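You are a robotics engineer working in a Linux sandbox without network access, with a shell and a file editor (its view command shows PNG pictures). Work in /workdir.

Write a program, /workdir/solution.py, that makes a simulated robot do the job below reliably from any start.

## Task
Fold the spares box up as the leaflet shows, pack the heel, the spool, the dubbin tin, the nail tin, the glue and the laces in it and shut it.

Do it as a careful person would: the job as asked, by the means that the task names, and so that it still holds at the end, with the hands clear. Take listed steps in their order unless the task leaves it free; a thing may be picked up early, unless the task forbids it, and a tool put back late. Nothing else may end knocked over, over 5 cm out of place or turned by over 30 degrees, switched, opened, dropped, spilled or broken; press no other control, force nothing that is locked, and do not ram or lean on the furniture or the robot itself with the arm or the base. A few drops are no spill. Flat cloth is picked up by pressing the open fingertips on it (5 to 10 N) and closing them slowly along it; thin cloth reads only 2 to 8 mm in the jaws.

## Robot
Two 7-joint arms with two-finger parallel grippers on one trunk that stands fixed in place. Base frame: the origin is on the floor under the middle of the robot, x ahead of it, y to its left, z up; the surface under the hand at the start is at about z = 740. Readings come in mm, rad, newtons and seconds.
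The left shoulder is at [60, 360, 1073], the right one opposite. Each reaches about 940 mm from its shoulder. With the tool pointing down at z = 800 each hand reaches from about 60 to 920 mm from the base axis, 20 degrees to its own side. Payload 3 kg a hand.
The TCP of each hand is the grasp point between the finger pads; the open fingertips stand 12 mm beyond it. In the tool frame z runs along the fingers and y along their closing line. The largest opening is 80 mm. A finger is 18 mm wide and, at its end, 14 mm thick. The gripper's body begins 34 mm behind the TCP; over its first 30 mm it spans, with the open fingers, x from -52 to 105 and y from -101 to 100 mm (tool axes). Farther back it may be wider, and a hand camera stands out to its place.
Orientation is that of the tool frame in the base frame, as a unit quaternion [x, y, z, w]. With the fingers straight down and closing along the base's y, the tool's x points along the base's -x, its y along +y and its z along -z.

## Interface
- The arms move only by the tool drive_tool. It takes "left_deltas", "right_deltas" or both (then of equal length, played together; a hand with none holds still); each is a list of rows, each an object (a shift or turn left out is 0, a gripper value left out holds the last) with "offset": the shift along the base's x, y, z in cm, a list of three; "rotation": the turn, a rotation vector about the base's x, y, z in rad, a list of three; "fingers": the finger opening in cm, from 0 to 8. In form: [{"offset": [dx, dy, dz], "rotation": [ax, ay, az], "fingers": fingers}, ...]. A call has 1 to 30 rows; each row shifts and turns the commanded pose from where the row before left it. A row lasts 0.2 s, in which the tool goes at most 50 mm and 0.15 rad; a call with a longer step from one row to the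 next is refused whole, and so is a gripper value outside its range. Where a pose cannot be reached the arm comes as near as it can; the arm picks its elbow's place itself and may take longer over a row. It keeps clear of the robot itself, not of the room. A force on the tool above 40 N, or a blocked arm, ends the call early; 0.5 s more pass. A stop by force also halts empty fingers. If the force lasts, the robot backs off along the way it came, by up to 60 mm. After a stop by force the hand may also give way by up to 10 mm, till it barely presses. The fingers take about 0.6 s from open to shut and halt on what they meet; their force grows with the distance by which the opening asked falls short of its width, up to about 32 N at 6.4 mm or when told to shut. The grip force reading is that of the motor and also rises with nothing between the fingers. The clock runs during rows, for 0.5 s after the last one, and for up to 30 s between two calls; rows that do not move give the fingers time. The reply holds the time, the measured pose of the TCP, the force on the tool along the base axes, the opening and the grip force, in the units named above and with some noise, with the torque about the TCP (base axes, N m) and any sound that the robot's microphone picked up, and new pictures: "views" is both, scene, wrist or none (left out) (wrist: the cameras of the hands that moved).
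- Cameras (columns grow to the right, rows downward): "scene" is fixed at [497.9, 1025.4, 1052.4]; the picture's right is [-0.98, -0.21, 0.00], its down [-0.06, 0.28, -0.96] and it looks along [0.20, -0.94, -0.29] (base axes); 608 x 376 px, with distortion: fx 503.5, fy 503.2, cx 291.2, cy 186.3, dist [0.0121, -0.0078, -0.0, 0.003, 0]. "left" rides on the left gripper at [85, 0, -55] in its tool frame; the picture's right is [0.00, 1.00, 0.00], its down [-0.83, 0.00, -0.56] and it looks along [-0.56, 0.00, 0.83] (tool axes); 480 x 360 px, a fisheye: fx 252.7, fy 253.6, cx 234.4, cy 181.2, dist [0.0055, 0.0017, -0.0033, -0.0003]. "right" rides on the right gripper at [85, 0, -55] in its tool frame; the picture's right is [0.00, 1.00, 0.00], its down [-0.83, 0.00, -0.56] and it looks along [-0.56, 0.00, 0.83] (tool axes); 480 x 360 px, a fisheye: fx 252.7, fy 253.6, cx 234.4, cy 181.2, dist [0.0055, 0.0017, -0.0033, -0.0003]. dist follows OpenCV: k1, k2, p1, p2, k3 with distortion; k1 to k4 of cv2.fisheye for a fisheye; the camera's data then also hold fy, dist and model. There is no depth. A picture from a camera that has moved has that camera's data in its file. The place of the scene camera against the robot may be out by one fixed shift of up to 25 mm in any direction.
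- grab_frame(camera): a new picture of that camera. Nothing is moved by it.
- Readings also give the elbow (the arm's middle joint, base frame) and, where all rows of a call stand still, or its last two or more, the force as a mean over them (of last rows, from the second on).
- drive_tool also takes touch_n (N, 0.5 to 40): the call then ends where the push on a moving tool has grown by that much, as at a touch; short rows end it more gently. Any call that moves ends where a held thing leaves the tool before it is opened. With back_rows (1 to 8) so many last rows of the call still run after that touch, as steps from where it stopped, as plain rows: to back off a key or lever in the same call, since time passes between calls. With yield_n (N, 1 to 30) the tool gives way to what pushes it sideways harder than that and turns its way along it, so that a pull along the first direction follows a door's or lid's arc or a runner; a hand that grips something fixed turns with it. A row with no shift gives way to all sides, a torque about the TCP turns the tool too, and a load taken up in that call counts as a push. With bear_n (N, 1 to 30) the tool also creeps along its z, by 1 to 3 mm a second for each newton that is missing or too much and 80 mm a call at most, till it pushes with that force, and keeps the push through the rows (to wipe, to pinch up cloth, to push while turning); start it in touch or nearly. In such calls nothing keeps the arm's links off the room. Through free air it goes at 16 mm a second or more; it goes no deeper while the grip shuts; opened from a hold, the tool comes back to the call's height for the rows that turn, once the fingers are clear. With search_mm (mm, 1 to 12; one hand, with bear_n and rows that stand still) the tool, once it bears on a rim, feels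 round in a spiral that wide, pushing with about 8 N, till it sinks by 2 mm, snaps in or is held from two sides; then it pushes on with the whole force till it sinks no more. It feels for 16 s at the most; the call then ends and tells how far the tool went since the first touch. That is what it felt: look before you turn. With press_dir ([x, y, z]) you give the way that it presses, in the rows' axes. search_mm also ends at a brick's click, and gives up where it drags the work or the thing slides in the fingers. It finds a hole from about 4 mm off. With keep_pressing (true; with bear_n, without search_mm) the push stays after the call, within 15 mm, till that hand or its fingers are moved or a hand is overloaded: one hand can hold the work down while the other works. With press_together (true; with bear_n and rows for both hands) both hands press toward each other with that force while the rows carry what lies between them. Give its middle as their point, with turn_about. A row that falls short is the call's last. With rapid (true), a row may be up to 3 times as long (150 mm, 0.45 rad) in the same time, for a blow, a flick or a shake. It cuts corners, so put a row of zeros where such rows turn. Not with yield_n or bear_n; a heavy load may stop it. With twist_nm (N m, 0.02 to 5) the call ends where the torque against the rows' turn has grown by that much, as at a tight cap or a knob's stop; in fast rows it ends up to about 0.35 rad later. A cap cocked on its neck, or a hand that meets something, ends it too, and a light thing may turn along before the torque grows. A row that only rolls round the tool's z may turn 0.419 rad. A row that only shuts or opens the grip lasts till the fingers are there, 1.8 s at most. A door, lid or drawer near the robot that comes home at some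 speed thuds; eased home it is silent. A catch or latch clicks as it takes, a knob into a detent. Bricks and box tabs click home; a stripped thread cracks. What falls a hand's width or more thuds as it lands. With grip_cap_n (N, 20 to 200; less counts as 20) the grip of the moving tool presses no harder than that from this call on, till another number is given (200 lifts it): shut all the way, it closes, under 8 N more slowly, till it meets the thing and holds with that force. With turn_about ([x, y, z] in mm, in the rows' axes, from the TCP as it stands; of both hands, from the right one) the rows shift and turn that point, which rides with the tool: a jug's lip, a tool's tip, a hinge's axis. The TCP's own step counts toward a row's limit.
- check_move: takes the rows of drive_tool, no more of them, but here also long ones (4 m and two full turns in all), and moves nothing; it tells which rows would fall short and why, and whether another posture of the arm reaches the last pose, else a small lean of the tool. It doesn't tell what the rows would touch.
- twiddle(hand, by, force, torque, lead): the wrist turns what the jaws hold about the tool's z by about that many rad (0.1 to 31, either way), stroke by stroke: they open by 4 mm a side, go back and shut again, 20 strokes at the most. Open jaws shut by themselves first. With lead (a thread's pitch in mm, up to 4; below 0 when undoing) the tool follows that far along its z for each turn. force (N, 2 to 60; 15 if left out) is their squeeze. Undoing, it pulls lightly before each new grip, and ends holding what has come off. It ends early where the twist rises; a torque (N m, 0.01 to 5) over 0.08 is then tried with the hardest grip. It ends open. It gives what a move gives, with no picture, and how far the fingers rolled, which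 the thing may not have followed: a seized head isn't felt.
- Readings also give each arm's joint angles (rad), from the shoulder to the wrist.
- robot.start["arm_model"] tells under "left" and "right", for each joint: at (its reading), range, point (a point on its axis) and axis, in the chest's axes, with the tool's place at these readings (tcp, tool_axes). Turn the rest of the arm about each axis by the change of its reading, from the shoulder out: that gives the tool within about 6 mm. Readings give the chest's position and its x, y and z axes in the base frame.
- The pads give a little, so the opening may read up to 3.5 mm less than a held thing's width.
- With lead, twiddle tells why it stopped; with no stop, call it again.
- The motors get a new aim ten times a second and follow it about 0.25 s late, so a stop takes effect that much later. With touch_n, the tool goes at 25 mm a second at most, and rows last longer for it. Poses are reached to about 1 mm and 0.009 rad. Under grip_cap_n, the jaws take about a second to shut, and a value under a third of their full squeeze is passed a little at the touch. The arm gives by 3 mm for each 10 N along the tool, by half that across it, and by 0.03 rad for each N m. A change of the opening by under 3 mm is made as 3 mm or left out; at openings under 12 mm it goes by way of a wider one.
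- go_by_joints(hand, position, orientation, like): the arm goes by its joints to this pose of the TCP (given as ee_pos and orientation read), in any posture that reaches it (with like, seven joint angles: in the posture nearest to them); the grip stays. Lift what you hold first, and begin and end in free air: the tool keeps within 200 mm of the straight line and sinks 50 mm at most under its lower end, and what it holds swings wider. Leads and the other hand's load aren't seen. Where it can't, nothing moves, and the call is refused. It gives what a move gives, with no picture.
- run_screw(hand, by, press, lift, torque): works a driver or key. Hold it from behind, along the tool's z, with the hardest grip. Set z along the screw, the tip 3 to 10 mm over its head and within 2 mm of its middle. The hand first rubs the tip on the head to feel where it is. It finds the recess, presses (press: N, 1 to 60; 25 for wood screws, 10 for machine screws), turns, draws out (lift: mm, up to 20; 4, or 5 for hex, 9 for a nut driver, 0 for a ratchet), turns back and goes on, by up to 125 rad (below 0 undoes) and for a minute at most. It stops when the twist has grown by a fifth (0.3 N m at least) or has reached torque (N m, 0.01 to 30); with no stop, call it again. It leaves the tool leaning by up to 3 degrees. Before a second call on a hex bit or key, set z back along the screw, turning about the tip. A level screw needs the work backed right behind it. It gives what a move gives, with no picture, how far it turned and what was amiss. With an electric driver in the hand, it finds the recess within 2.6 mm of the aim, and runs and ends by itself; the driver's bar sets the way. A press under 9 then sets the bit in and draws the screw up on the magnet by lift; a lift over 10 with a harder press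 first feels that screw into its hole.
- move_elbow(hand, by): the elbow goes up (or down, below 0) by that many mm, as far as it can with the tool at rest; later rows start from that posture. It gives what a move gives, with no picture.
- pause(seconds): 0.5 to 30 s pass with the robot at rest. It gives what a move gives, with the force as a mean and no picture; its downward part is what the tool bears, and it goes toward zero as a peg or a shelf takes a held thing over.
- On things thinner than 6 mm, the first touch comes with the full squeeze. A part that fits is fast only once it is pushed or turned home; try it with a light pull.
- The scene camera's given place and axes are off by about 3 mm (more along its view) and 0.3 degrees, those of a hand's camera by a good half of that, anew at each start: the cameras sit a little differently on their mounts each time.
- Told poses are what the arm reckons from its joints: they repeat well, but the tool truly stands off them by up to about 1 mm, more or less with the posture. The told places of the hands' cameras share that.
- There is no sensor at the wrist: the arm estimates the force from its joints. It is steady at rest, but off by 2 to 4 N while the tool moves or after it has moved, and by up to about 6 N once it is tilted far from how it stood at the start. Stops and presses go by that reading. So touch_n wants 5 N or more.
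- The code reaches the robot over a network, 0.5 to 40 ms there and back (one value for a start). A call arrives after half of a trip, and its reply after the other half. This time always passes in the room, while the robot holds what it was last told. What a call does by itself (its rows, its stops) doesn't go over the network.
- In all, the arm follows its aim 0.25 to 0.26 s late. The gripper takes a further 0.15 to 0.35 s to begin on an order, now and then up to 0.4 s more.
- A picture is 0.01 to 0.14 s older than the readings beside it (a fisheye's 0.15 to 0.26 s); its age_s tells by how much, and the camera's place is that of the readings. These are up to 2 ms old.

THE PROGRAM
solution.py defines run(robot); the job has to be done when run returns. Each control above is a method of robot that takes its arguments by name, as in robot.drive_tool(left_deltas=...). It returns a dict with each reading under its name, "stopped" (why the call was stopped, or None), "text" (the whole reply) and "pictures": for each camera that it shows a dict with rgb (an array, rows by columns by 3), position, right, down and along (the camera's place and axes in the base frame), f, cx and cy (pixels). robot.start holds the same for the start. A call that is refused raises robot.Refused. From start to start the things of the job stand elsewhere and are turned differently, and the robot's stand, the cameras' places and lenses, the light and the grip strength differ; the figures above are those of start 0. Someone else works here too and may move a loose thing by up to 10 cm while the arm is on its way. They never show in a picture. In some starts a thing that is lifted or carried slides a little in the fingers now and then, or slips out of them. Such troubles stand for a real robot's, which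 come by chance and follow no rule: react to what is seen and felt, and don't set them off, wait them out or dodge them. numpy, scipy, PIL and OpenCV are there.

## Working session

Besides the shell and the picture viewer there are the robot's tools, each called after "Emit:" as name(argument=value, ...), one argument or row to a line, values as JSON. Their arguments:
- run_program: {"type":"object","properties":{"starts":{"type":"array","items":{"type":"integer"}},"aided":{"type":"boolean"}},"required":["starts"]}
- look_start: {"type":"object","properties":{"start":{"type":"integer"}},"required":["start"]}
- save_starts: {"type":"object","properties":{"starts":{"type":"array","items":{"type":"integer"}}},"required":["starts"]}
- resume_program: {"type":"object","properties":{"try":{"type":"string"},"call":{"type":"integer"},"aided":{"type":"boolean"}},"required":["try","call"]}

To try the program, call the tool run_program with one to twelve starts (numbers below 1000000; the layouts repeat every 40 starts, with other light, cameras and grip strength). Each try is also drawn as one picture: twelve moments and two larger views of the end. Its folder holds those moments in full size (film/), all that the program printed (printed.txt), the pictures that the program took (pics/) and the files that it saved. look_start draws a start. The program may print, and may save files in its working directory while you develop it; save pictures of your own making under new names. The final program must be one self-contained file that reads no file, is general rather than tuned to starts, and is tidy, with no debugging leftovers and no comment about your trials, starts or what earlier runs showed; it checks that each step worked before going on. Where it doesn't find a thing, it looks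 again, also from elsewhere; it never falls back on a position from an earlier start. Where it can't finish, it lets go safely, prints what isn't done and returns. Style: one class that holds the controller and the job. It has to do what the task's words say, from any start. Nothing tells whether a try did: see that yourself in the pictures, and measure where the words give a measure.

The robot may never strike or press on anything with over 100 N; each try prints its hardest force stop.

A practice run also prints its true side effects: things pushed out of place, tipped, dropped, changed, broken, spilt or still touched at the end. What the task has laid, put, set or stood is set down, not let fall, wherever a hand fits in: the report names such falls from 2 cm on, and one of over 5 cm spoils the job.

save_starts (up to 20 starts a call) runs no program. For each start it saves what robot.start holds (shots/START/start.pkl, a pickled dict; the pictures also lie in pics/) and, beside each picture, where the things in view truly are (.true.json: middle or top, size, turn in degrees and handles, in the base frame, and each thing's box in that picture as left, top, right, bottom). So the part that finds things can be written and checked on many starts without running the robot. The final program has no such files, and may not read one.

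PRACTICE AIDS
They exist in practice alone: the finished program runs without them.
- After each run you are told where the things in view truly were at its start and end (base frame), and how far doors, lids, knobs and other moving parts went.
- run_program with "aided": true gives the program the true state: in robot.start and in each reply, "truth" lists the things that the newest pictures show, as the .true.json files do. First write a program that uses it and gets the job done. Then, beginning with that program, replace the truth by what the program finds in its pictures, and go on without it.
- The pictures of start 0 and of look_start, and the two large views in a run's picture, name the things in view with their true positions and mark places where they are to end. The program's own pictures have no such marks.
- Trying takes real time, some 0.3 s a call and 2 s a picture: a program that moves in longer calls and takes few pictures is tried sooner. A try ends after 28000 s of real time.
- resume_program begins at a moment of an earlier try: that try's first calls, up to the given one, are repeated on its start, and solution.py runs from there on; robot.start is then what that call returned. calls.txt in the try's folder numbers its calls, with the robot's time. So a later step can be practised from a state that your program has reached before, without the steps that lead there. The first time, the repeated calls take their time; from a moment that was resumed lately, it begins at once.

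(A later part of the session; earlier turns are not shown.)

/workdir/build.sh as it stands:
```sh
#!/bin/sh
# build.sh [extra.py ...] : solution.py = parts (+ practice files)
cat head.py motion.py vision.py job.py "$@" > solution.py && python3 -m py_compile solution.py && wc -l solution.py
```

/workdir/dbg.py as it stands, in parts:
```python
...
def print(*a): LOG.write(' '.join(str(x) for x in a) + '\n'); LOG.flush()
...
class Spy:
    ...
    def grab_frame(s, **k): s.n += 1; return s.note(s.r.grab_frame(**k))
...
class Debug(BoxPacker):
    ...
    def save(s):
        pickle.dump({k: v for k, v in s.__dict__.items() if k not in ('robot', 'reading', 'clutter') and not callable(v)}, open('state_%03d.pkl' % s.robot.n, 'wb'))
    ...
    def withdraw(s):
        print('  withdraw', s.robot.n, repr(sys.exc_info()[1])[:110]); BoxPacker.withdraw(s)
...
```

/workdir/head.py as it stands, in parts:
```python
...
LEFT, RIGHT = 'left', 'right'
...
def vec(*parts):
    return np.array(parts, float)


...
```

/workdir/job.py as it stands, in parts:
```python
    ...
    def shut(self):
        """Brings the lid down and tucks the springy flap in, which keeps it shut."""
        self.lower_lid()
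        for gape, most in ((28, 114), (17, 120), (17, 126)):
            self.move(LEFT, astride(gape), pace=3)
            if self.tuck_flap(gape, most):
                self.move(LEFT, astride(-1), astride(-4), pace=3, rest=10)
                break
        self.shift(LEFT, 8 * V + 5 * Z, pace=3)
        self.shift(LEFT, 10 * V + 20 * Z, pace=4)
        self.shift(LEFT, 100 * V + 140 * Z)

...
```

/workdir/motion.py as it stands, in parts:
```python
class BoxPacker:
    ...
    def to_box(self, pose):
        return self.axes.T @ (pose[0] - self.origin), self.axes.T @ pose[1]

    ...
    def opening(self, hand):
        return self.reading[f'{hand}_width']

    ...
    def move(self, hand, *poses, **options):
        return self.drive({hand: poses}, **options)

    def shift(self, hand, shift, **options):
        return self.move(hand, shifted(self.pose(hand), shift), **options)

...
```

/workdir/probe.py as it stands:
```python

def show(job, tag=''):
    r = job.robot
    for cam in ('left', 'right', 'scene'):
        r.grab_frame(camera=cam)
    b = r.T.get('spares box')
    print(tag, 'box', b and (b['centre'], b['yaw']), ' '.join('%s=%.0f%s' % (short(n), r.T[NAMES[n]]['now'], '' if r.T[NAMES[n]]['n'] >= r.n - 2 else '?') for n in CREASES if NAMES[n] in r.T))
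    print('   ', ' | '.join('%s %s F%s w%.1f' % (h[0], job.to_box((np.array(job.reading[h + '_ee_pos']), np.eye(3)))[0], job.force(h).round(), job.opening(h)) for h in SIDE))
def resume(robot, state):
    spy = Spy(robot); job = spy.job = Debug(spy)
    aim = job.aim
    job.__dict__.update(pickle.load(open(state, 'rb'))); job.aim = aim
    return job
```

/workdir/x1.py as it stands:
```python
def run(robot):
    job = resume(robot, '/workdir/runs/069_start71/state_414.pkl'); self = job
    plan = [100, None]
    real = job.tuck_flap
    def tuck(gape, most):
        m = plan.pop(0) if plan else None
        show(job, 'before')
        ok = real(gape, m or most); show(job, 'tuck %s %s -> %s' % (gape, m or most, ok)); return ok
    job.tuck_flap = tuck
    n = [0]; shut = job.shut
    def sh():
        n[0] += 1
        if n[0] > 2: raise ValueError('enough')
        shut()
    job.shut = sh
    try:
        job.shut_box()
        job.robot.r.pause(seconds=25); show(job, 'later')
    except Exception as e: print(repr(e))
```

```bash
cd /workdir && cat runs/073_start71/log.txt | sed 's/FW=9[^B]*BW/BW/; s/NS=.*//'; cut -c1-150 runs/073_start71/trace.txt | tail -16
```

```text
3 804s box 581 0 -0.2 err -1.7 -0.9 -0.2 n171 m0.28 BW=37 L=8(5) Fl=54(56) NW=95(94) 
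STEP shut the lid 3
before box ([583.0, 0.0, 741.0], 0.0) BW=91 L=60 Fl=56 NW=94 
    l [ 1.1 69.5 69.6] F[ 0.  1. -2.] w74.1 | r [  -0.1 -131.8   72.5] F[-3. -1.  1.] w60.1
tuck 28 100 -> True box ([583.0, 1.0, 741.0], 0.0) BW=90 L=84 Fl=52 NW=94 
    l [ 1.2 63.8 54.2] F[-0. -2.  1.] w71.5 | r [   0.2 -127.3   87.9] F[-2. -1. -0.] w60.1
32 857s box 582 -1 -0.1 err -1.0 -1.8 -0.1 n212 m0.47 BW=48(51) L=55(52) Fl=59(45) NW=95(94) 
before box ([583.0, -2.0, 741.0], 0.0) BW=87 L=65 Fl=45 NW=94 
    l [ 1.1 69.1 69.2] F[-0.  0. -2.] w73.8 | r [  -0.8 -132.8   72. ] F[-2. -1.  3.] w60.1
tuck 28 114 -> True box ([583.0, -2.0, 741.0], 0.0) BW=87 L=87 Fl=91 NW=93 
    l [ 1.6 63.4 54.4] F[-1. -1.  0.] w71.5 | r [   0.1 -125.6   87.2] F[-2. -0.  1.] w60.1
60 902s box 582 -2 0.0 err -0.8 -1.4 0.0 n328 m0.36 BW=90(88) L=93(93) Fl=86(86) NW=95(93) 
later box ([583.0, -1.0, 741.0], 0.0) BW=88 L=93 Fl=86 NW=93 
    l [  2.1 301.6 270.9] F[-1. -1. -1.] w80.1 | r [   0.1 -198.   230.4] F[-4. -1.  1.] w80.1
37 867 lower_lid:1237 l [  1.  186.3  55.6] F[-0. -0. -3.] w0.0  
38 870 lower_lid:1238 l [ 0.8 89.9 70.6] F[ 1.  1. -2.] w0.0  
39 876 lower_lid:1239 l [ 0.9 70.2 68.5] F[-1.  1. -3.] w74.4  
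40 876 lower_lid:1241 r [ -0.9 -87.9  71.5] F[-2. -2.  1.] w60.1  
41 877 lower_lid:1242 r [  -0.7 -133.2   71.8] F[-3. -0.  3.] w60.1  
42 878 shut:1257 l [ 1.1 69.1 69.2] F[-0.  0. -2.] w73.8  
46 880 tuck_flap:1247 r [   0.5 -100.   141.8] F[-3. -1.  0.] w60.1  
47 886 tuck_flap:1249 l [ 1.1 64.9 58.9] F[ 0.  3. -0.] w74.1 | r [  0.6 -87.3  77. ] F[-2. -5.  1.] w60.1  
48 887 tuck_flap:1249 l [ 1.1 64.9 58.7] F[ 1.  3. -0.] w74.1 | r [  0.6 -87.3  77. ] F[-2. -5.  1.] w60.1  
49 888 tuck_flap:1250 r [   0.2 -125.9   87.4] F[-2. -0.  1.] w60.1  
50 890 tuck_flap:1251 l [ 1.6 63.4 54.4] F[-1. -1.  0.] w71.5  
54 893 shut:1259 l [ 1.7 62.8 48.2] F[ 2. -0.  2.] w71.5  
55 894 shut:1261 l [ 2.1 71.1 51.3] F[-1.  1. -2.] w71.0  
56 896 shut:1262 l [ 1.1 81.2 71.5] F[-1.  2. -4.] w71.0  
57 897 shut:1263 l [  1.2 181.3 211.4] F[-0.  0. -4.] w71.0  
58 902 photograph:598 l [  1.3 300.  270.9] F[-1. -1. -1.] w80.1 | r [   0.9 -199.6  230.4] F[-4. -1.  1.] w80.1  
```

```bash
cd /workdir && sed -i 's/plan = \[100, None\]/plan = [103, 128, 128]/' x1.py && ./build.sh dbg.py probe.py x1.py
```

```text
1436 solution.py
```

Emit:
resume_program(
  try="069_start71",
  call=414,
  aided=true,
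)

```text
start 71: the program ran to its end; ended at 891 s after 47 calls; force stops 0; side effects: none; picture: runs/074_start71/film.png
truly, at the start (base frame, mm): spares box middle [592.0, 272.0, 741.0], turned -1.0 degrees; heel middle [860.0, -107.0, 748.0], turned -132.0 degrees; spares box inside top [592.0, 274.0, 743.0], turned -1.0 degrees; spool middle [675.0, -17.0, 751.0], turned -175.0 degrees; dubbin tin middle [800.0, -211.0, 748.0], turned -97.0 degrees; nail tin middle [568.0, -216.0, 748.0], turned -15.0 degrees; glue middle [562.0, 22.0, 749.0], turned 132.0 degrees; laces middle [629.0, -137.0, 749.0], turned -103.0 degrees; spares box left side middle [454.0, 275.0, 741.0], turned to 0.0 degrees (shut 90.0, open 0.0); spares box left front ear middle [451.0, 163.0, 741.0], turned to -0.0 degrees (shut 90.0, open 0.0); spares box front wall middle [589.0, 159.0, 741.0], turned to -0.0 degrees (shut 90.0, open 0.0); spares box wall top middle [589.0, 129.0, 741.0], turned to -0.0 degrees (shut 90.0, open 0.0); spares box inner wall middle [588.0, 100.0, 741.0], turned to -0.0 degrees (shut 90.0, open 0.0); suede eraser middle [612.0, -482.0, 757.0], turned -90.0 degrees; spares box left back ear middle [457.0, 388.0, 741.0], turned to 0.0 degrees (shut 90.0, open 0.0); spares box back wall middle [595.0, 385.0, 741.0], turned to -0.0 degrees (shut 90.0, open 0.0)
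truly, at the end (base frame, mm): spares box middle [582.0, 2.0, 741.0], turned 0.0 degrees; spares box wall top middle [582.0, -82.0, 795.0], turned to 85.7 degrees (shut 90.0, open 0.0); spares box front wall middle [582.0, -85.0, 768.0], turned to 89.5 degrees (shut 90.0, open 0.0); spares box inner wall middle [582.0, -78.0, 769.0], turned to 93.5 degrees (shut 90.0, open 0.0); spares box lid middle [582.0, 9.0, 792.0], turned to 94.2 degrees (shut 90.0, open 0.0); spares box left lid wing middle [477.0, 6.0, 771.0], turned to 93.7 degrees (shut 90.0, open 0.0); spares box left side middle [471.0, 2.0, 768.0], turned to 89.6 degrees (shut 90.0, open 0.0); spares box right side middle [694.0, 1.0, 768.0], turned to 89.6 degrees (shut 90.0, open 0.0); spares box back wall middle [583.0, 89.0, 768.0], turned to 87.7 degrees (shut 90.0, open 0.0); suede eraser middle [612.0, -482.0, 757.0], turned -90.0 degrees; cream jar middle [522.0, -497.0, 763.0], turned -90.0 degrees
truly, parts that move: spares box left side turns from 90 (shut) to 0 (open) degrees: 0 at the start, 0 to 89.6 on the way, 89.6 at the end; spares box left front ear turns from 90 (shut) to 0 (open) degrees: -0 at the start, -0 to -0 on the way, -0 at the end; spares box front wall turns from 90 (shut) to 0 (open) degrees: -0 at the start, -0 to 89.5 on the way, 89.5 at the end; spares box wall top turns from 90 (shut) to 0 (open) degrees: -0 at the start, -0 to 85.7 on the way, 85.7 at the end; spares box inner wall turns from 90 (shut) to 0 (open) degrees: -0 at the start, -0 to 93.5 on the way, 93.5 at the end; spares box left back ear turns from 90 (shut) to 0 (open) degrees: 0 at the start, 0 to 94.4 on the way, 89.6 at the end; spares box back wall turns from 90 (shut) to 0 (open) degrees: -0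 at the start, -0 to 90.6 on the way, 87.7 at the end; spares box lid flap turns from 90 (shut) to 0 (open) degrees: 56 at the start, 55.8 to 93 on the way, 85.6 at the end
```

```bash
cd /workdir && cat runs/074_start71/log.txt | sed 's/FW=9[^B]*BW/BW/; s/NS=.*//'; cut -c1-150 runs/074_start71/trace.txt | grep "tuck_flap"
```

```text
3 804s box 581 0 -0.2 err -1.7 -1.0 -0.2 n171 m0.28 BW=37 L=7(5) Fl=54(56) NW=95(94) 
STEP shut the lid 3
before box ([583.0, 1.0, 741.0], 0.0) BW=91 L=61 Fl=56 NW=94 
    l [ 0.8 69.6 69. ] F[ 1.  2. -2.] w73.8 | r [  -0.4 -131.5   72.6] F[-4. -2.  2.] w60.1
tuck 28 103 -> False box ([582.0, -1.0, 741.0], 0.0) BW=89 L=76 Fl=57 NW=94 
    l [ 1.6 65.1 61.9] F[-1. -1. -0.] w71.5 | r [   0.3 -126.1   88. ] F[-3. -1.  1.] w60.1
before box ([582.0, -1.0, 741.0], 0.0) BW=90 L=72 Fl=56 NW=94 
    l [-1.  66.5 61.4] F[-1. -0. -2.] w74.4 | r [   0.1 -126.6   87.8] F[-3. -1.  1.] w60.1
tuck 17 128 -> True box ([583.0, 1.0, 741.0], 0.0) BW=88 L=89 Fl=90 NW=94 
    l [-0.7 64.4 52.7] F[-1. -0. -1.] w71.8 | r [   0.5 -126.1   87.6] F[-3. -3.  0.] w60.1
43 866s box 581 0 -0.3 err -0.9 -1.5 -0.3 n315 m0.30 BW=90(88) L=93(94) Fl=86(86) NW=95(94) 
later box ([582.0, 2.0, 741.0], 0.0) BW=88 L=94 Fl=86 NW=94 
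    l [ -1.3 300.6 269.3] F[-2. -2. -1.] w79.6 | r [   1.1 -200.4  230.9] F[-1. -1.  1.] w80.1
19 834 tuck_flap:1247 r [   0.4 -100.6  142.3] F[-3. -3.  1.] w60.1  
20 840 tuck_flap:1249 l [ 1.2 65.7 61.5] F[-3.  4.  6.] w74.1 | r [  0.4 -88.7  78.3] F[-3. -3.  1.] w60.1  
21 842 tuck_flap:1250 r [   0.2 -126.9   87.8] F[-2. -1. -2.] w60.1  
22 843 tuck_flap:1251 l [ 1.6 65.1 61.9] F[-1. -1. -0.] w71.5 stopped in row 2 (left hand): the force on the tool changed  
30 845 tuck_flap:1247 r [   0.4 -113.3  107.6] F[-2. -2.  2.] w60.1  
31 851 tuck_flap:1249 l [-0.6 66.2 58.6] F[ 0.  1. -0.] w74.4 | r [  0.1 -85.9  77.8] F[-2. -0.  2.] w60.1  
32 852 tuck_flap:1250 r [   0.3 -126.3   87.8] F[-3. -3.  0.] w60.1  
33 854 tuck_flap:1251 l [-0.7 64.4 52.7] F[-1. -0. -1.] w71.8  
```

```bash
cd /workdir && sed -i 's/((28, 114), (17, 120), (17, 126))/((28, 118), (17, 124), (17, 130))/' job.py; sed -n '/^96 /,/^112 /p' runs/069_start145/trace.txt | cut -c1-170; grep -A8 "STEP fold the back" runs/069_start145/log.txt | cut -c1-200; echo; sed -n '/^6[0-9] /,/^9[0-9] /p' runs/069_start48/trace.txt | cut -c1-170;  grep -B6 -A8 "STOP" runs/069_start48/log.txt | head -30| cut -c1-200
```

```text
STEP fold the back ears 97
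  STOP call 102 fold_ears stopped in row 13 (right hand): the force on the tool passed its limit at 40 N (the readings are from after the stop); t
While trying to fold the back ears: stopped in row 13 (right hand): the force on the tool passed its limit at 40 N (the readings are from after the stop); the commanded pose is now the measured one
  withdraw 102 RuntimeError('stopped in row 13 (right hand): the force on the tool passed its limit at 40 N (the readings are
112 200s box 564 101 3.1 err -0.2 0.7 0.1 n252 m0.20 NFE=86(85) NBE=24 FFE=86 FBE=15
130 245s box 565 101 3.0 err 0.1 0.2 -0.0 n260 m0.19 NFE=86(85) NBE=95 FFE=86 FBE=96
STEP raise the far side 130
144 281s box 564 102 3.7 err 0.1 0.7 -0.3 n243 m0.18 NFE=88 NBE=95 FS=50 FFE=85(86) FBE=96
STEP raise the near side 144

60 98 photograph:598 r [-260.1 -124.5  130.3] F[ 1.  1. -1.] w80.1  
62 101 pick:818 r [-260.3 -124.9   74.6] F[-1.  0.  2.] w45.0  
63 104 pick:819 r [-260.6 -124.9   21.1] F[ 0.  1. -1.] w45.0  
64 106 pick:822 r [-260.6 -125.    21.1] F[ 0.  1. -1.] w29.1  
65 107 pick:826 r [-260.2 -124.8   50.1] F[-0.  1. -0.] w29.1  
66 112 park:883 r [-183.4 -444.    50.9] F[-2.  1. -0.] w29.1  
67 113 set_down:837 r [-183.  -444.2   28.7] F[-2.  0. -1.] w29.1  
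68 114 set_down:838 r [-182.8 -444.4   21. ] F[-1.  1.  3.] w29.1  
69 116 set_down:843 r [-182.7 -444.3   21.1] F[ 0.  1. -1.] w38.0  
70 118 set_down:844 r [-184.2 -444.   119.1] F[-0.  0.  0.] w38.0  
71 120 photograph:598 r [-183.3 -443.7  130.1] F[1. 0. 2.] w80.1  
73 124 photograph:598 l [138.6 197.5 230.3] F[ 0.  2. -0.] w0.0 | r [-114.7 -163.4  230. ] F[-1. -1.  0.] w0.0  
76 129 clamp_ears:987 l [-144.3  125.2   22.3] F[0. 1. 1.] w49.9 | r [-143.1 -123.6   21.9] F[ 0.  0. -0.] w50.2  
77 130 clamp_ears:990 l [-144.4  125.6   14. ] F[ 1. -0.  0.] w49.9 stopped in row 5 (left hand): the force on the tool passed i 
78 132 clamp_ears:990 r [-143.1 -123.6   15.7] F[ 0.  1. -1.] w50.2 stopped in row 5 (right hand): the force on the tool changed 
79 133 clamp_ears:992 l [-144.5  123.4   15. ] F[ 3. -1.  1.] w49.9 | r [-144.2 -123.8   15.7] F[-0.  1. -1.] w50.2  
80 135 clamp_ears:995 l [-144.1  117.9   14.9] F[2. 6. 2.] w50.7 | r [-144.1 -119.    15.8] F[-0. -5. -1.] w51.5  
81 136 clamp_ears:995 l [-144.2  116.6   14.8] F[ 3. 11.  3.] w51.7 | r [-144.  -119.1   15.7] F[-1. -9. -0.] w52.0  
82 138 clamp_ears:995 l [-144.5  115.6   14.7] F[ 2. 14.  4.] w52.5 | r [-143.6 -119.    15.7] F[  1. -13.   0.] w53.0  
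83 139 clamp_ears:995 l [-144.5  115.1   14.7] F[ 3. 17.  4.] w53.3 | r [-143.5 -118.9   15.7] F[  0. -15.   0.] w53.3  
84 141 slide_blank:1014 l [-144.3  115.1   17.3] F[ 1. 17.  0.] w53.3 | r [-143.9 -119.    19.4] F[  0. -16.  -0.] w52.8  
85 147 slide_blank:1015 l [-200.8   25.7   17.4] F[11. 16.  2.] w53.8 | r [-334.4 -165.4   17.3] F[-13. -16.   1.] w53.3  
86 149 unclamp:1003 l [-143.7  137.    18.2] F[ 1. -1.  1.] w50.2 | r [-144.1 -137.5   19.3] F[ 0. -0. -1.] w52.5  
87 153 photograph:598 l [  0.  240.2 229.3] F[-0.  2.  2.] w0.0 | r [   0.3 -200.6  229.6] F[-1. -0. -2.] w0.0  
90 157 clamp_ears:987 l [-144.5  123.1   21.8] F[ 0. -0.  0.] w49.9 | r [-144.5 -124.7   21.7] F[ 0. -0. -1.] w49.9  
  59 spot laces 0.07 [ 436.1 -150.6] err [0.1 0.4] -1
  61 spot glue 0.05 [452.9  68. ] err [-1.1  0. ] -1
  72 spot glue 0.04 [ 701.3 -146.4] err [0.3 0.6] 0
75 124s box 594 321 35.3 err 0.2 0.5 0.3 n252 m0.19 
STEP lift the near ears 75
STEP slide the blank 75
  STOP call 77 clamp_ears stopped in row 5 (left hand): the force on the tool passed its limit at 40 N (the readings are from after the stop); the
89 153s box 559 111 -0.1 err -0.9 0.6 -0.1 n230 m0.16 
102 180s box 559 111 -0.1 err -0.6 1.0 -0.1 n235 m0.23 NFE=16 NBE=15
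STEP lift the far ears 102
116 206s box 560 112 -0.1 err -0.1 0.5 -0.1 n235 m0.18 NFE=15 NBE=15 FFE=14 FBE=14
STEP fold the front ears 116
134 243s box 561 113 0.0 err -0.8 0.7 0.0 n250 m0.23 NFE=85 NBE=15 FFE=87 FBE=15
STEP fold the back ears 134
152 289s box 563 112 0.1 err -0.2 0.5 0.1 n263 m0.31 NFE=87 NBE=96 FFE=86 FBE=96
--
166 323s box 563 114 0.8 err -0.2 0.4 -0.2 n242 m0.21 NFE=85 NBE=96 FS=50 FFE=86(86) FBE=96
STEP raise the near side 166
181 358s box 565 114 1.4 err 0.1 1.0 0.4 n236 m0.20 NS=49 NFE=85(86) NBE=96 FS=49 FFE=86(86) FBE=96
STEP raise the front wall 181
204 411s box 557 120 -2.9 err -0.3 0.9 0.1 n268 m0.21 FW=46(47) WT=11(8) NS=48 NFE=85(86) NBE=96 FS=51 FFE=86(87) FBE=96
STEP lock the front wall 204
  STOP call 216 roll_front stopped in row 13 (right hand): the held thing left the tool; the commanded pose is now the measured one
  STOP call 217 squeeze_front stopped in row 7 (right hand): the held thing left the tool; the commanded pose is now the measured one
  STOP call 218 squeeze_front stopped in row 6 (right hand): the held thing left the tool; the commanded pose is now the measured one
  heard click, click squeeze_front
240 485s box 560 121 -2.8 err -0.2 -0.0 0.2 n221 m0.21 FW=85(90) WT=88(89) IW=91(90) NS=92 NFE=86(90) NBE=93 FS=90 FFE=90(90) FBE=93
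STEP loosen the lid 240
256 528s box 541 -0 -0.3 err -0.5 0.7 -0.3 n224 m0.37 FW=90(90) WT=88(88) IW=91(91) BW=17 NS=89 NFE=90(90) NBE=93 FS=89 FFE=90(90) FBE=93
STEP fold the near wing 256
```

```bash
cd /workdir && awk '$1>=76 && $1<=118' runs/069_start145/trace.txt | cut -c1-150; awk '$1>=97 && $1<=103' runs/069_start145/joints.txt; awk '$1>=76 && $1<=78' runs/069_start48/joints.txt; grep -h "STOP" runs/06[89]*/log.txt | grep -v "held thing" | cut -c1-130; grep -h "clamp_ears:9[89][0-9] l.*stopped" runs/06[89]*/trace.txt | awk '{print $7}' | sort -n | tr '\n' ' '
```

```text
76 134 unclamp:1003 l [143.5 124.7  45.2] F[ 1. -1. -0.] w49.8 | r [ 144.2 -124.4   44.9] F[ 0. -0. -0.] w50.2  
77 138 photograph:598 l [  0.4 239.3 230.3] F[ 1. -1.  0.] w0.0 | r [  -0.3 -200.3  230. ] F[ 1.  0. -0.] w0.0  
80 141 hold_down:959 l [-1.1 44.8 23.7] F[1. 0. 2.] w0.0  
81 143 hold_down:960 l [-1.  45.1 17.8] F[1. 1. 2.] w0.0 stopped in row 5 (left hand): the force on the tool changed  
82 144 hold_down:961 l [-0.8 44.8 17.5] F[-5.  1. 19.] w0.0  
83 147 fold_ears:1043 r [-133.  -158.9   18.8] F[-1. -1.  1.] w0.0  
84 150 fold_ears:1044 r [-132.9 -104.    52.5] F[-0. -1.  3.] w0.0  
85 153 fold_ears:1045 r [-132.5  -54.    23.6] F[ 1. -1.  0.] w0.0  
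86 154 fold_ears:1046 r [-132.8 -102.4   52.4] F[ 0.  2. -0.] w0.0  
87 156 fold_ears:1047 r [-132.3 -122.6  111.9] F[-0.  1.  0.] w0.0  
88 160 fold_ears:1043 r [ 133.4 -158.2   17.5] F[-1.  0.  0.] w0.0  
89 164 fold_ears:1044 r [ 133.9 -104.1   51.2] F[-0. -1.  0.] w0.0  
90 166 fold_ears:1045 r [133.1 -53.6  23.5] F[0. 1. 0.] w0.0  
91 168 fold_ears:1046 r [ 133.4 -102.    52.1] F[-2.  1.  0.] w0.0  
92 169 fold_ears:1047 r [ 132.9 -122.4  111. ] F[-0.  0. -0.] w0.0  
93 172 fold_ears:1048 r [   0.5 -239.3  161.8] F[-1.  0.  0.] w0.0  
94 173 photograph:598 l [-0.6 45.7 40.4] F[ 1.  0. -1.] w0.0  
95 177 photograph:598 l [  0.4 239.8 230.5] F[-0.  1. -1.] w0.0 | r [  -0.7 -199.2  229.2] F[-1.  1. -1.] w0.0  
98 180 hold_down:959 r [ -0.  -45.5  22.3] F[ 0.  0. -0.] w0.0  
99 181 hold_down:960 r [  0.3 -45.6  17.5] F[ 1. -0.  0.] w0.0 stopped in row 4 (right hand): the force on the tool changed 
100 182 hold_down:961 r [  0.6 -45.4  17.2] F[-4. -3. 18.] w0.0  
101 185 fold_ears:1043 l [-134.1  158.3   18.6] F[-0. -0.  1.] w0.0  
102 188 fold_ears:1044 l [-132.7  125.9   45.7] F[1. 1. 1.] w0.0 stopped in row 13 (right hand): the force on the tool passed 
103 189 back_off:464 l [-132.8  126.1   45.8] F[1. 1. 1.] w9.9  
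104 191 back_off:465 l [-132.7  139.3  104.7] F[ 1. -0. -1.] w9.9  
105 192 back_off:467 l [-132.7  178.9  149.6] F[ 0. -1.  0.] w9.9  
106 193 back_off:463 r [  2.6 -47.2  46.9] F[-0.  1.  0.] w0.0  
107 195 back_off:464 r [  2.7 -46.8  47.1] F[-0.  0.  1.] w9.9  
108 196 back_off:465 r [  1.8 -67.5 103.7] F[ 0. -0. -0.] w9.9  
109 197 back_off:467 r [   1.7 -107.1  150.5] F[ 1. -0. -1.] w9.9  
110 200 photograph:598 l [  0.  240.3 230. ] F[-1.  0.  1.] w0.0 | r [  -0.2 -199.2  230.7] F[ 0. -0.  1.] w0.0  
113 202 hold_down:959 r [ -0.1 -45.   24.6] F[ 1. -1. -0.] w0.0  
114 204 hold_down:960 r [  0.4 -45.3  17.6] F[-0. -1.  1.] w0.0 stopped in row 6 (right hand): the force on the tool changed 
115 205 hold_down:961 r [  0.8 -44.9  17.3] F[-6. -4. 18.] w0.0  
116 208 fold_ears:1043 l [-133.8  159.1   18.1] F[2. 2. 1.] w0.0  
117 212 fold_ears:1044 l [-133.4  104.8   52.6] F[0. 3. 2.] w0.0  
118 218 fold_ears:1045 l [-133.3   54.5   23.7] F[0. 2. 2.] w0.0  
98 ([(230, 'w6', 'w6'), (244, 'hand', 'w6')], [0.09, -0.01, -0.07, 2.36, 0.0, 0.79, -1.55], [0.44, 0.78, 0.27, 1.9, 0.34, 0.3, -1.28])
99 ([(233, 'w6', 'w6'), (245, 'hand', 'w6')], [0.09, -0.01, -0.07, 2.36, 0.0, 0.79, -1.55], [0.44, 0.78, 0.27, 1.89, 0.34, 0.29, -1.28])
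100 ([(233, 'w6', 'w6'), (245, 'hand', 'w6')], [0.09, -0.01, -0.07, 2.36, 0.0, 0.79, -1.55], [0.44, 0.79, 0.27, 1.89, 0.34, 0.28, -1.28])
101 ([(86, 'w6', 'w6'), (134, 'fore', 'w6')], [0.15, 0.35, 0.18, 2.66, 1.09, 0.16, -2.33], [0.44, 0.79, 0.27, 1.89, 0.34, 0.28, -1.28])
102 ([(76, 'w6', 'w6'), (126, 'fore', 'w6')], [0.26, 0.26, 0.14, 2.69, 0.94, 0.2, -2.11], [0.44, 0.79, 0.26, 1.89, 0.34, 0.29, -1.28])
103 ([(76, 'w6', 'w6'), (127, 'fore', 'w6')], [0.26, 0.26, 0.14, 2.69, 0.94, 0.2, -2.11], [0.43, 0.79, 0.27, 1.89, 0.34, 0.28, -1.28])
76 ([(39, 'hand', 'hand'), (78, 'hand', 'bulge')], [-0.11, 0.31, 0.25, 2.83, 0.52, -0.05, 0.23], [0.65, 0.89, 0.15, 1.56, -0.07, 0.69, 0.19])
77 ([(40, 'hand', 'hand'), (83, 'hand', 'bulge')], [-0.13, 0.35, 0.27, 2.83, 0.51, -0.08, 0.22], [0.65, 0.89, 0.15, 1.56, -0.07, 0.69, 0.19])
78 ([(41, 'hand', 'hand'), (80, 'hand', 'bulge')], [-0.13, 0.35, 0.27, 2.83, 0.51, -0.08, 0.22], [0.65, 0.91, 0.15, 1.55, -0.07, 0.68, 0.19])
  STOP call 232 squeeze_front stopped in row 2 (right hand): the force on the tool passed its limit at 40 N (the readings are from
  STOP call 102 fold_ears stopped in row 13 (right hand): the force on the tool passed its limit at 40 N (the readings are from af
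  STOP call 77 clamp_ears stopped in row 5 (left hand): the force on the tool passed its limit at 40 N (the readings are from afte
13.2] 14. 14.5] 14.7] 14.7] 14.7] 14.7] 14.8] 14.8] 14.8] 14.8] 14.9] 14.9] 14.9] 14.9] 14.9] 14.9] 14.9] 15. 15. 15. 15. 15. 15. 15. 15. 15. 15. 15. 15. 15. 15. 15. 15. 15. 15.1] 15.1] 15.1] 15.1] 15.1] 15.1] 15.1] 15.1] 15.1] 15.1] 15.2] 15.2] 15.2] 15.2] 15.2] 15.2] 15.2] 15.2] 15.2] 15.2] 15.2] 15.2] 15.2] 15.2] 15.2] 15.3] 15.3] 15.3] 15.3] 15.3] 15.3] 15.3] 15.3] 15.3] 15.3] 15.3] 15.4] 15.4] 15.4] 15.4] 15.4] 15.4] 15.4] 15.5] 15.5] 15.5] 15.5] 15.6] 15.6] 15.7] 
```

```bash
cd /workdir && for d in runs/05[6-9]_* runs/06[0-9]_*; do grep -H -B1 "held thing" $d/trace.txt 2>/dev/null | grep -A0 -B1 "\(pack\|park\|pick\|set_down\):[0-9]* .*held thing" | cut -c6-125; grep -H "slipped out" $d/log.txt | cut -c6-120; done | head -90
```

```text
057_start34/trace.txt-53 76 set_down:704 r [-323.5 -329.1   33.5] F[1. 1. 0.] w29.2  
057_start34/trace.txt:54 76 set_down:705 r [-323.8 -329.1   32.4] F[2. 0. 1.] w17.4 stopped in row 1 (right hand): the h
061_start22/trace.txt-13 21 pick:775 r [  -0.5 -271.9   49.8] F[ 1.  0. -1.] w29.1  
061_start22/trace.txt:14 22 park:825 r [ -18.8 -371.3   50.2] F[ 0.  1. -1.] w17.4 stopped in row 5 (right hand): the he

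061_start22/trace.txt-26 40 pick:775 r [ -11.4 -329.5   50. ] F[ 2. -0. -2.] w29.0  
061_start22/trace.txt:27 42 park:825 r [ -26.7 -412.9   50.8] F[ 1.  1. -0.] w23.5 stopped in row 4 (right hand): the he
061_start34/trace.txt-26 40 park:825 r [-167.8 -482.2   50.4] F[ 0.  0. -1.] w45.8  
061_start34/trace.txt:27 40 set_down:785 r [-167.6 -482.2   45.4] F[ 1.  1. -0.] w30.0 stopped in row 1 (right hand): th
062_start10/trace.txt-12 18 pick:783 r [ -10.7 -323.3   51.4] F[ 1.  0. -0.] w29.0  
062_start10/trace.txt:13 20 park:836 r [ -71.9 -379.5   51.2] F[-0. -0. -1.] w0.0 stopped in row 4 (right hand): the hel
062_start10/log.txt:  withdraw 13 RuntimeError('the glue slipped out')
062_start19/trace.txt-12 19 pick:783 r [-200.1 -356.    50.5] F[ 2.  0. -2.] w29.1  
062_start19/trace.txt:13 21 park:836 r [-258.  -438.3   50.6] F[ 0. -1. -3.] w11.5 stopped in row 5 (right hand): the he
062_start19/log.txt:  withdraw 13 RuntimeError('the laces slipped out')
062_start28/trace.txt-346 698 pick:783 r [ -12.  -304.3   50. ] F[ 0. -1. -1.] w45.6  
062_start28/trace.txt:347 700 pack:883 r [  49.7 -137.3   73.8] F[1. 1. 0.] w30.0 stopped in row 9 (right hand): the hel
062_start28/log.txt:  withdraw 347 RuntimeError('the nail tin slipped out')
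063_start27/trace.txt-322 654 pick:822 r [ -41.6 -265.    50.8] F[ 1.  0. -0.] w29.1  
063_start27/trace.txt:323 658 pack:931 r [-62.9 -78.8  87.3] F[1. 1. 0.] w12.0 stopped in row 17 (right hand): the held 
063_start27/log.txt:  withdraw 323 RuntimeError('the glue slipped out')
068_start45/trace.txt-358 737 pick:826 r [ -59.2 -283.6   50.5] F[ 1. -0. -2.] w45.5  
068_start45/trace.txt:359 740 pack:935 r [ -50.4 -129.4   86. ] F[ 1. -1. -1.] w34.5 stopped in row 9 (right hand): the 
068_start45/log.txt:  withdraw 359 RuntimeError('the dubbin tin slipped out')
068_start47/trace.txt-336 688 pick:826 r [ -54.2 -262.9   50.2] F[ 0. -1.  1.] w29.0  
068_start47/trace.txt:337 690 pack:935 r [ -57.  -215.1   49.9] F[-1.  1.  1.] w24.4 stopped in row 6 (right hand): the 

068_start47/trace.txt-349 710 pick:826 r [ -55.5 -232.8   51.7] F[-1. -1.  2.] w29.2  
068_start47/trace.txt:350 715 pack:935 r [-61.6  39.1  48.3] F[-0. -1.  2.] w24.2 stopped in row 21 (right hand): the he
068_start47/log.txt:  withdraw 337 RuntimeError('the glue slipped out')
068_start47/log.txt:  withdraw 350 RuntimeError('the glue slipped out')
068_start56/trace.txt-372 776 pick:826 r [ 116.6 -274.1   49.5] F[ 0.  0. -3.] w45.9  
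068_start56/trace.txt:373 778 pack:935 r [  76.7 -192.3   50.3] F[ 0.  0. -3.] w25.3 stopped in row 5 (right hand): the 
068_start56/log.txt:  withdraw 373 RuntimeError('the nail tin slipped out')
069_start60/trace.txt-338 704 pick:826 r [ 208.7 -404.9   49.5] F[0. 0. 0.] w45.8  
069_start60/trace.txt:339 708 pack:935 r [  51.3 -138.3   56.6] F[ 1. -0.  2.] w34.6 stopped in row 13 (right hand): the

069_start60/trace.txt-353 727 pick:826 r [  85.7 -196.7   49.6] F[0. 1. 1.] w45.8  
069_start60/trace.txt:354 728 pack:935 r [  50.9 -138.6   60.2] F[ 0.  1. -0.] w33.2 stopped in row 5 (right hand): the 
069_start60/log.txt:  withdraw 339 RuntimeError('the nail tin slipped out')
069_start60/log.txt:  withdraw 354 RuntimeError('the nail tin slipped out')
```

```bash
cd /workdir && cat > x3.py <<'E'

class Dropper(Debug):
    def carry(s, *poses):
        name = s.holding[0]
        if sys._getframe(1).f_code.co_name == 'pack' and name not in s.dropped and len(poses) == 6:
            s.dropped.add(name)
            v = s.rng.uniform(-112, -58); (u, _, high), axes = poses[3]
            s.move(RIGHT, *poses[:4], (vec(u, v - 4, high), axes), pace=30)
            s.holding = None
            s.move(RIGHT, (vec(u, v + 16, high), axes, s.opening(RIGHT) + 12), pace=12, rest=3)
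            s.shift(RIGHT, 60 * Z, rest=3); s.robot.grab_frame(camera='right'); s.robot.grab_frame(camera='scene'); t = s.robot.T[name]
            print('DROP', s.robot.n, name, 'at %.0f %.0f ->' % (u, v), s.to_box((np.array(t['centre']), np.eye(3)))[0], t['yaw'], t.get('size'), '' if t['n'] >= s.robot.n - 1 else 'UNSEEN')
            s.save()
            raise RuntimeError('dropped')
        return Debug.carry(s, *poses)
    def persist(s, action, tries=6):
        try: return Debug.persist(s, action, 4)
        except RuntimeError as e: print('GAVE UP', s.robot.n, e); s.withdraw()
def run(robot):
    spy = Spy(robot); job = spy.job = Dropper(spy); job.dropped = set(); job.rng = np.random.default_rng(int(robot.start['pictures']['left']['rgb'].sum()))
    try: job.run()
    except Exception: print(traceback.format_exc())
    print('END %.0fs cpu %.0fs' % (job.reading['time_s'], time.process_time()))
E
./build.sh dbg.py x3.py
```

```text
1427 solution.py
```

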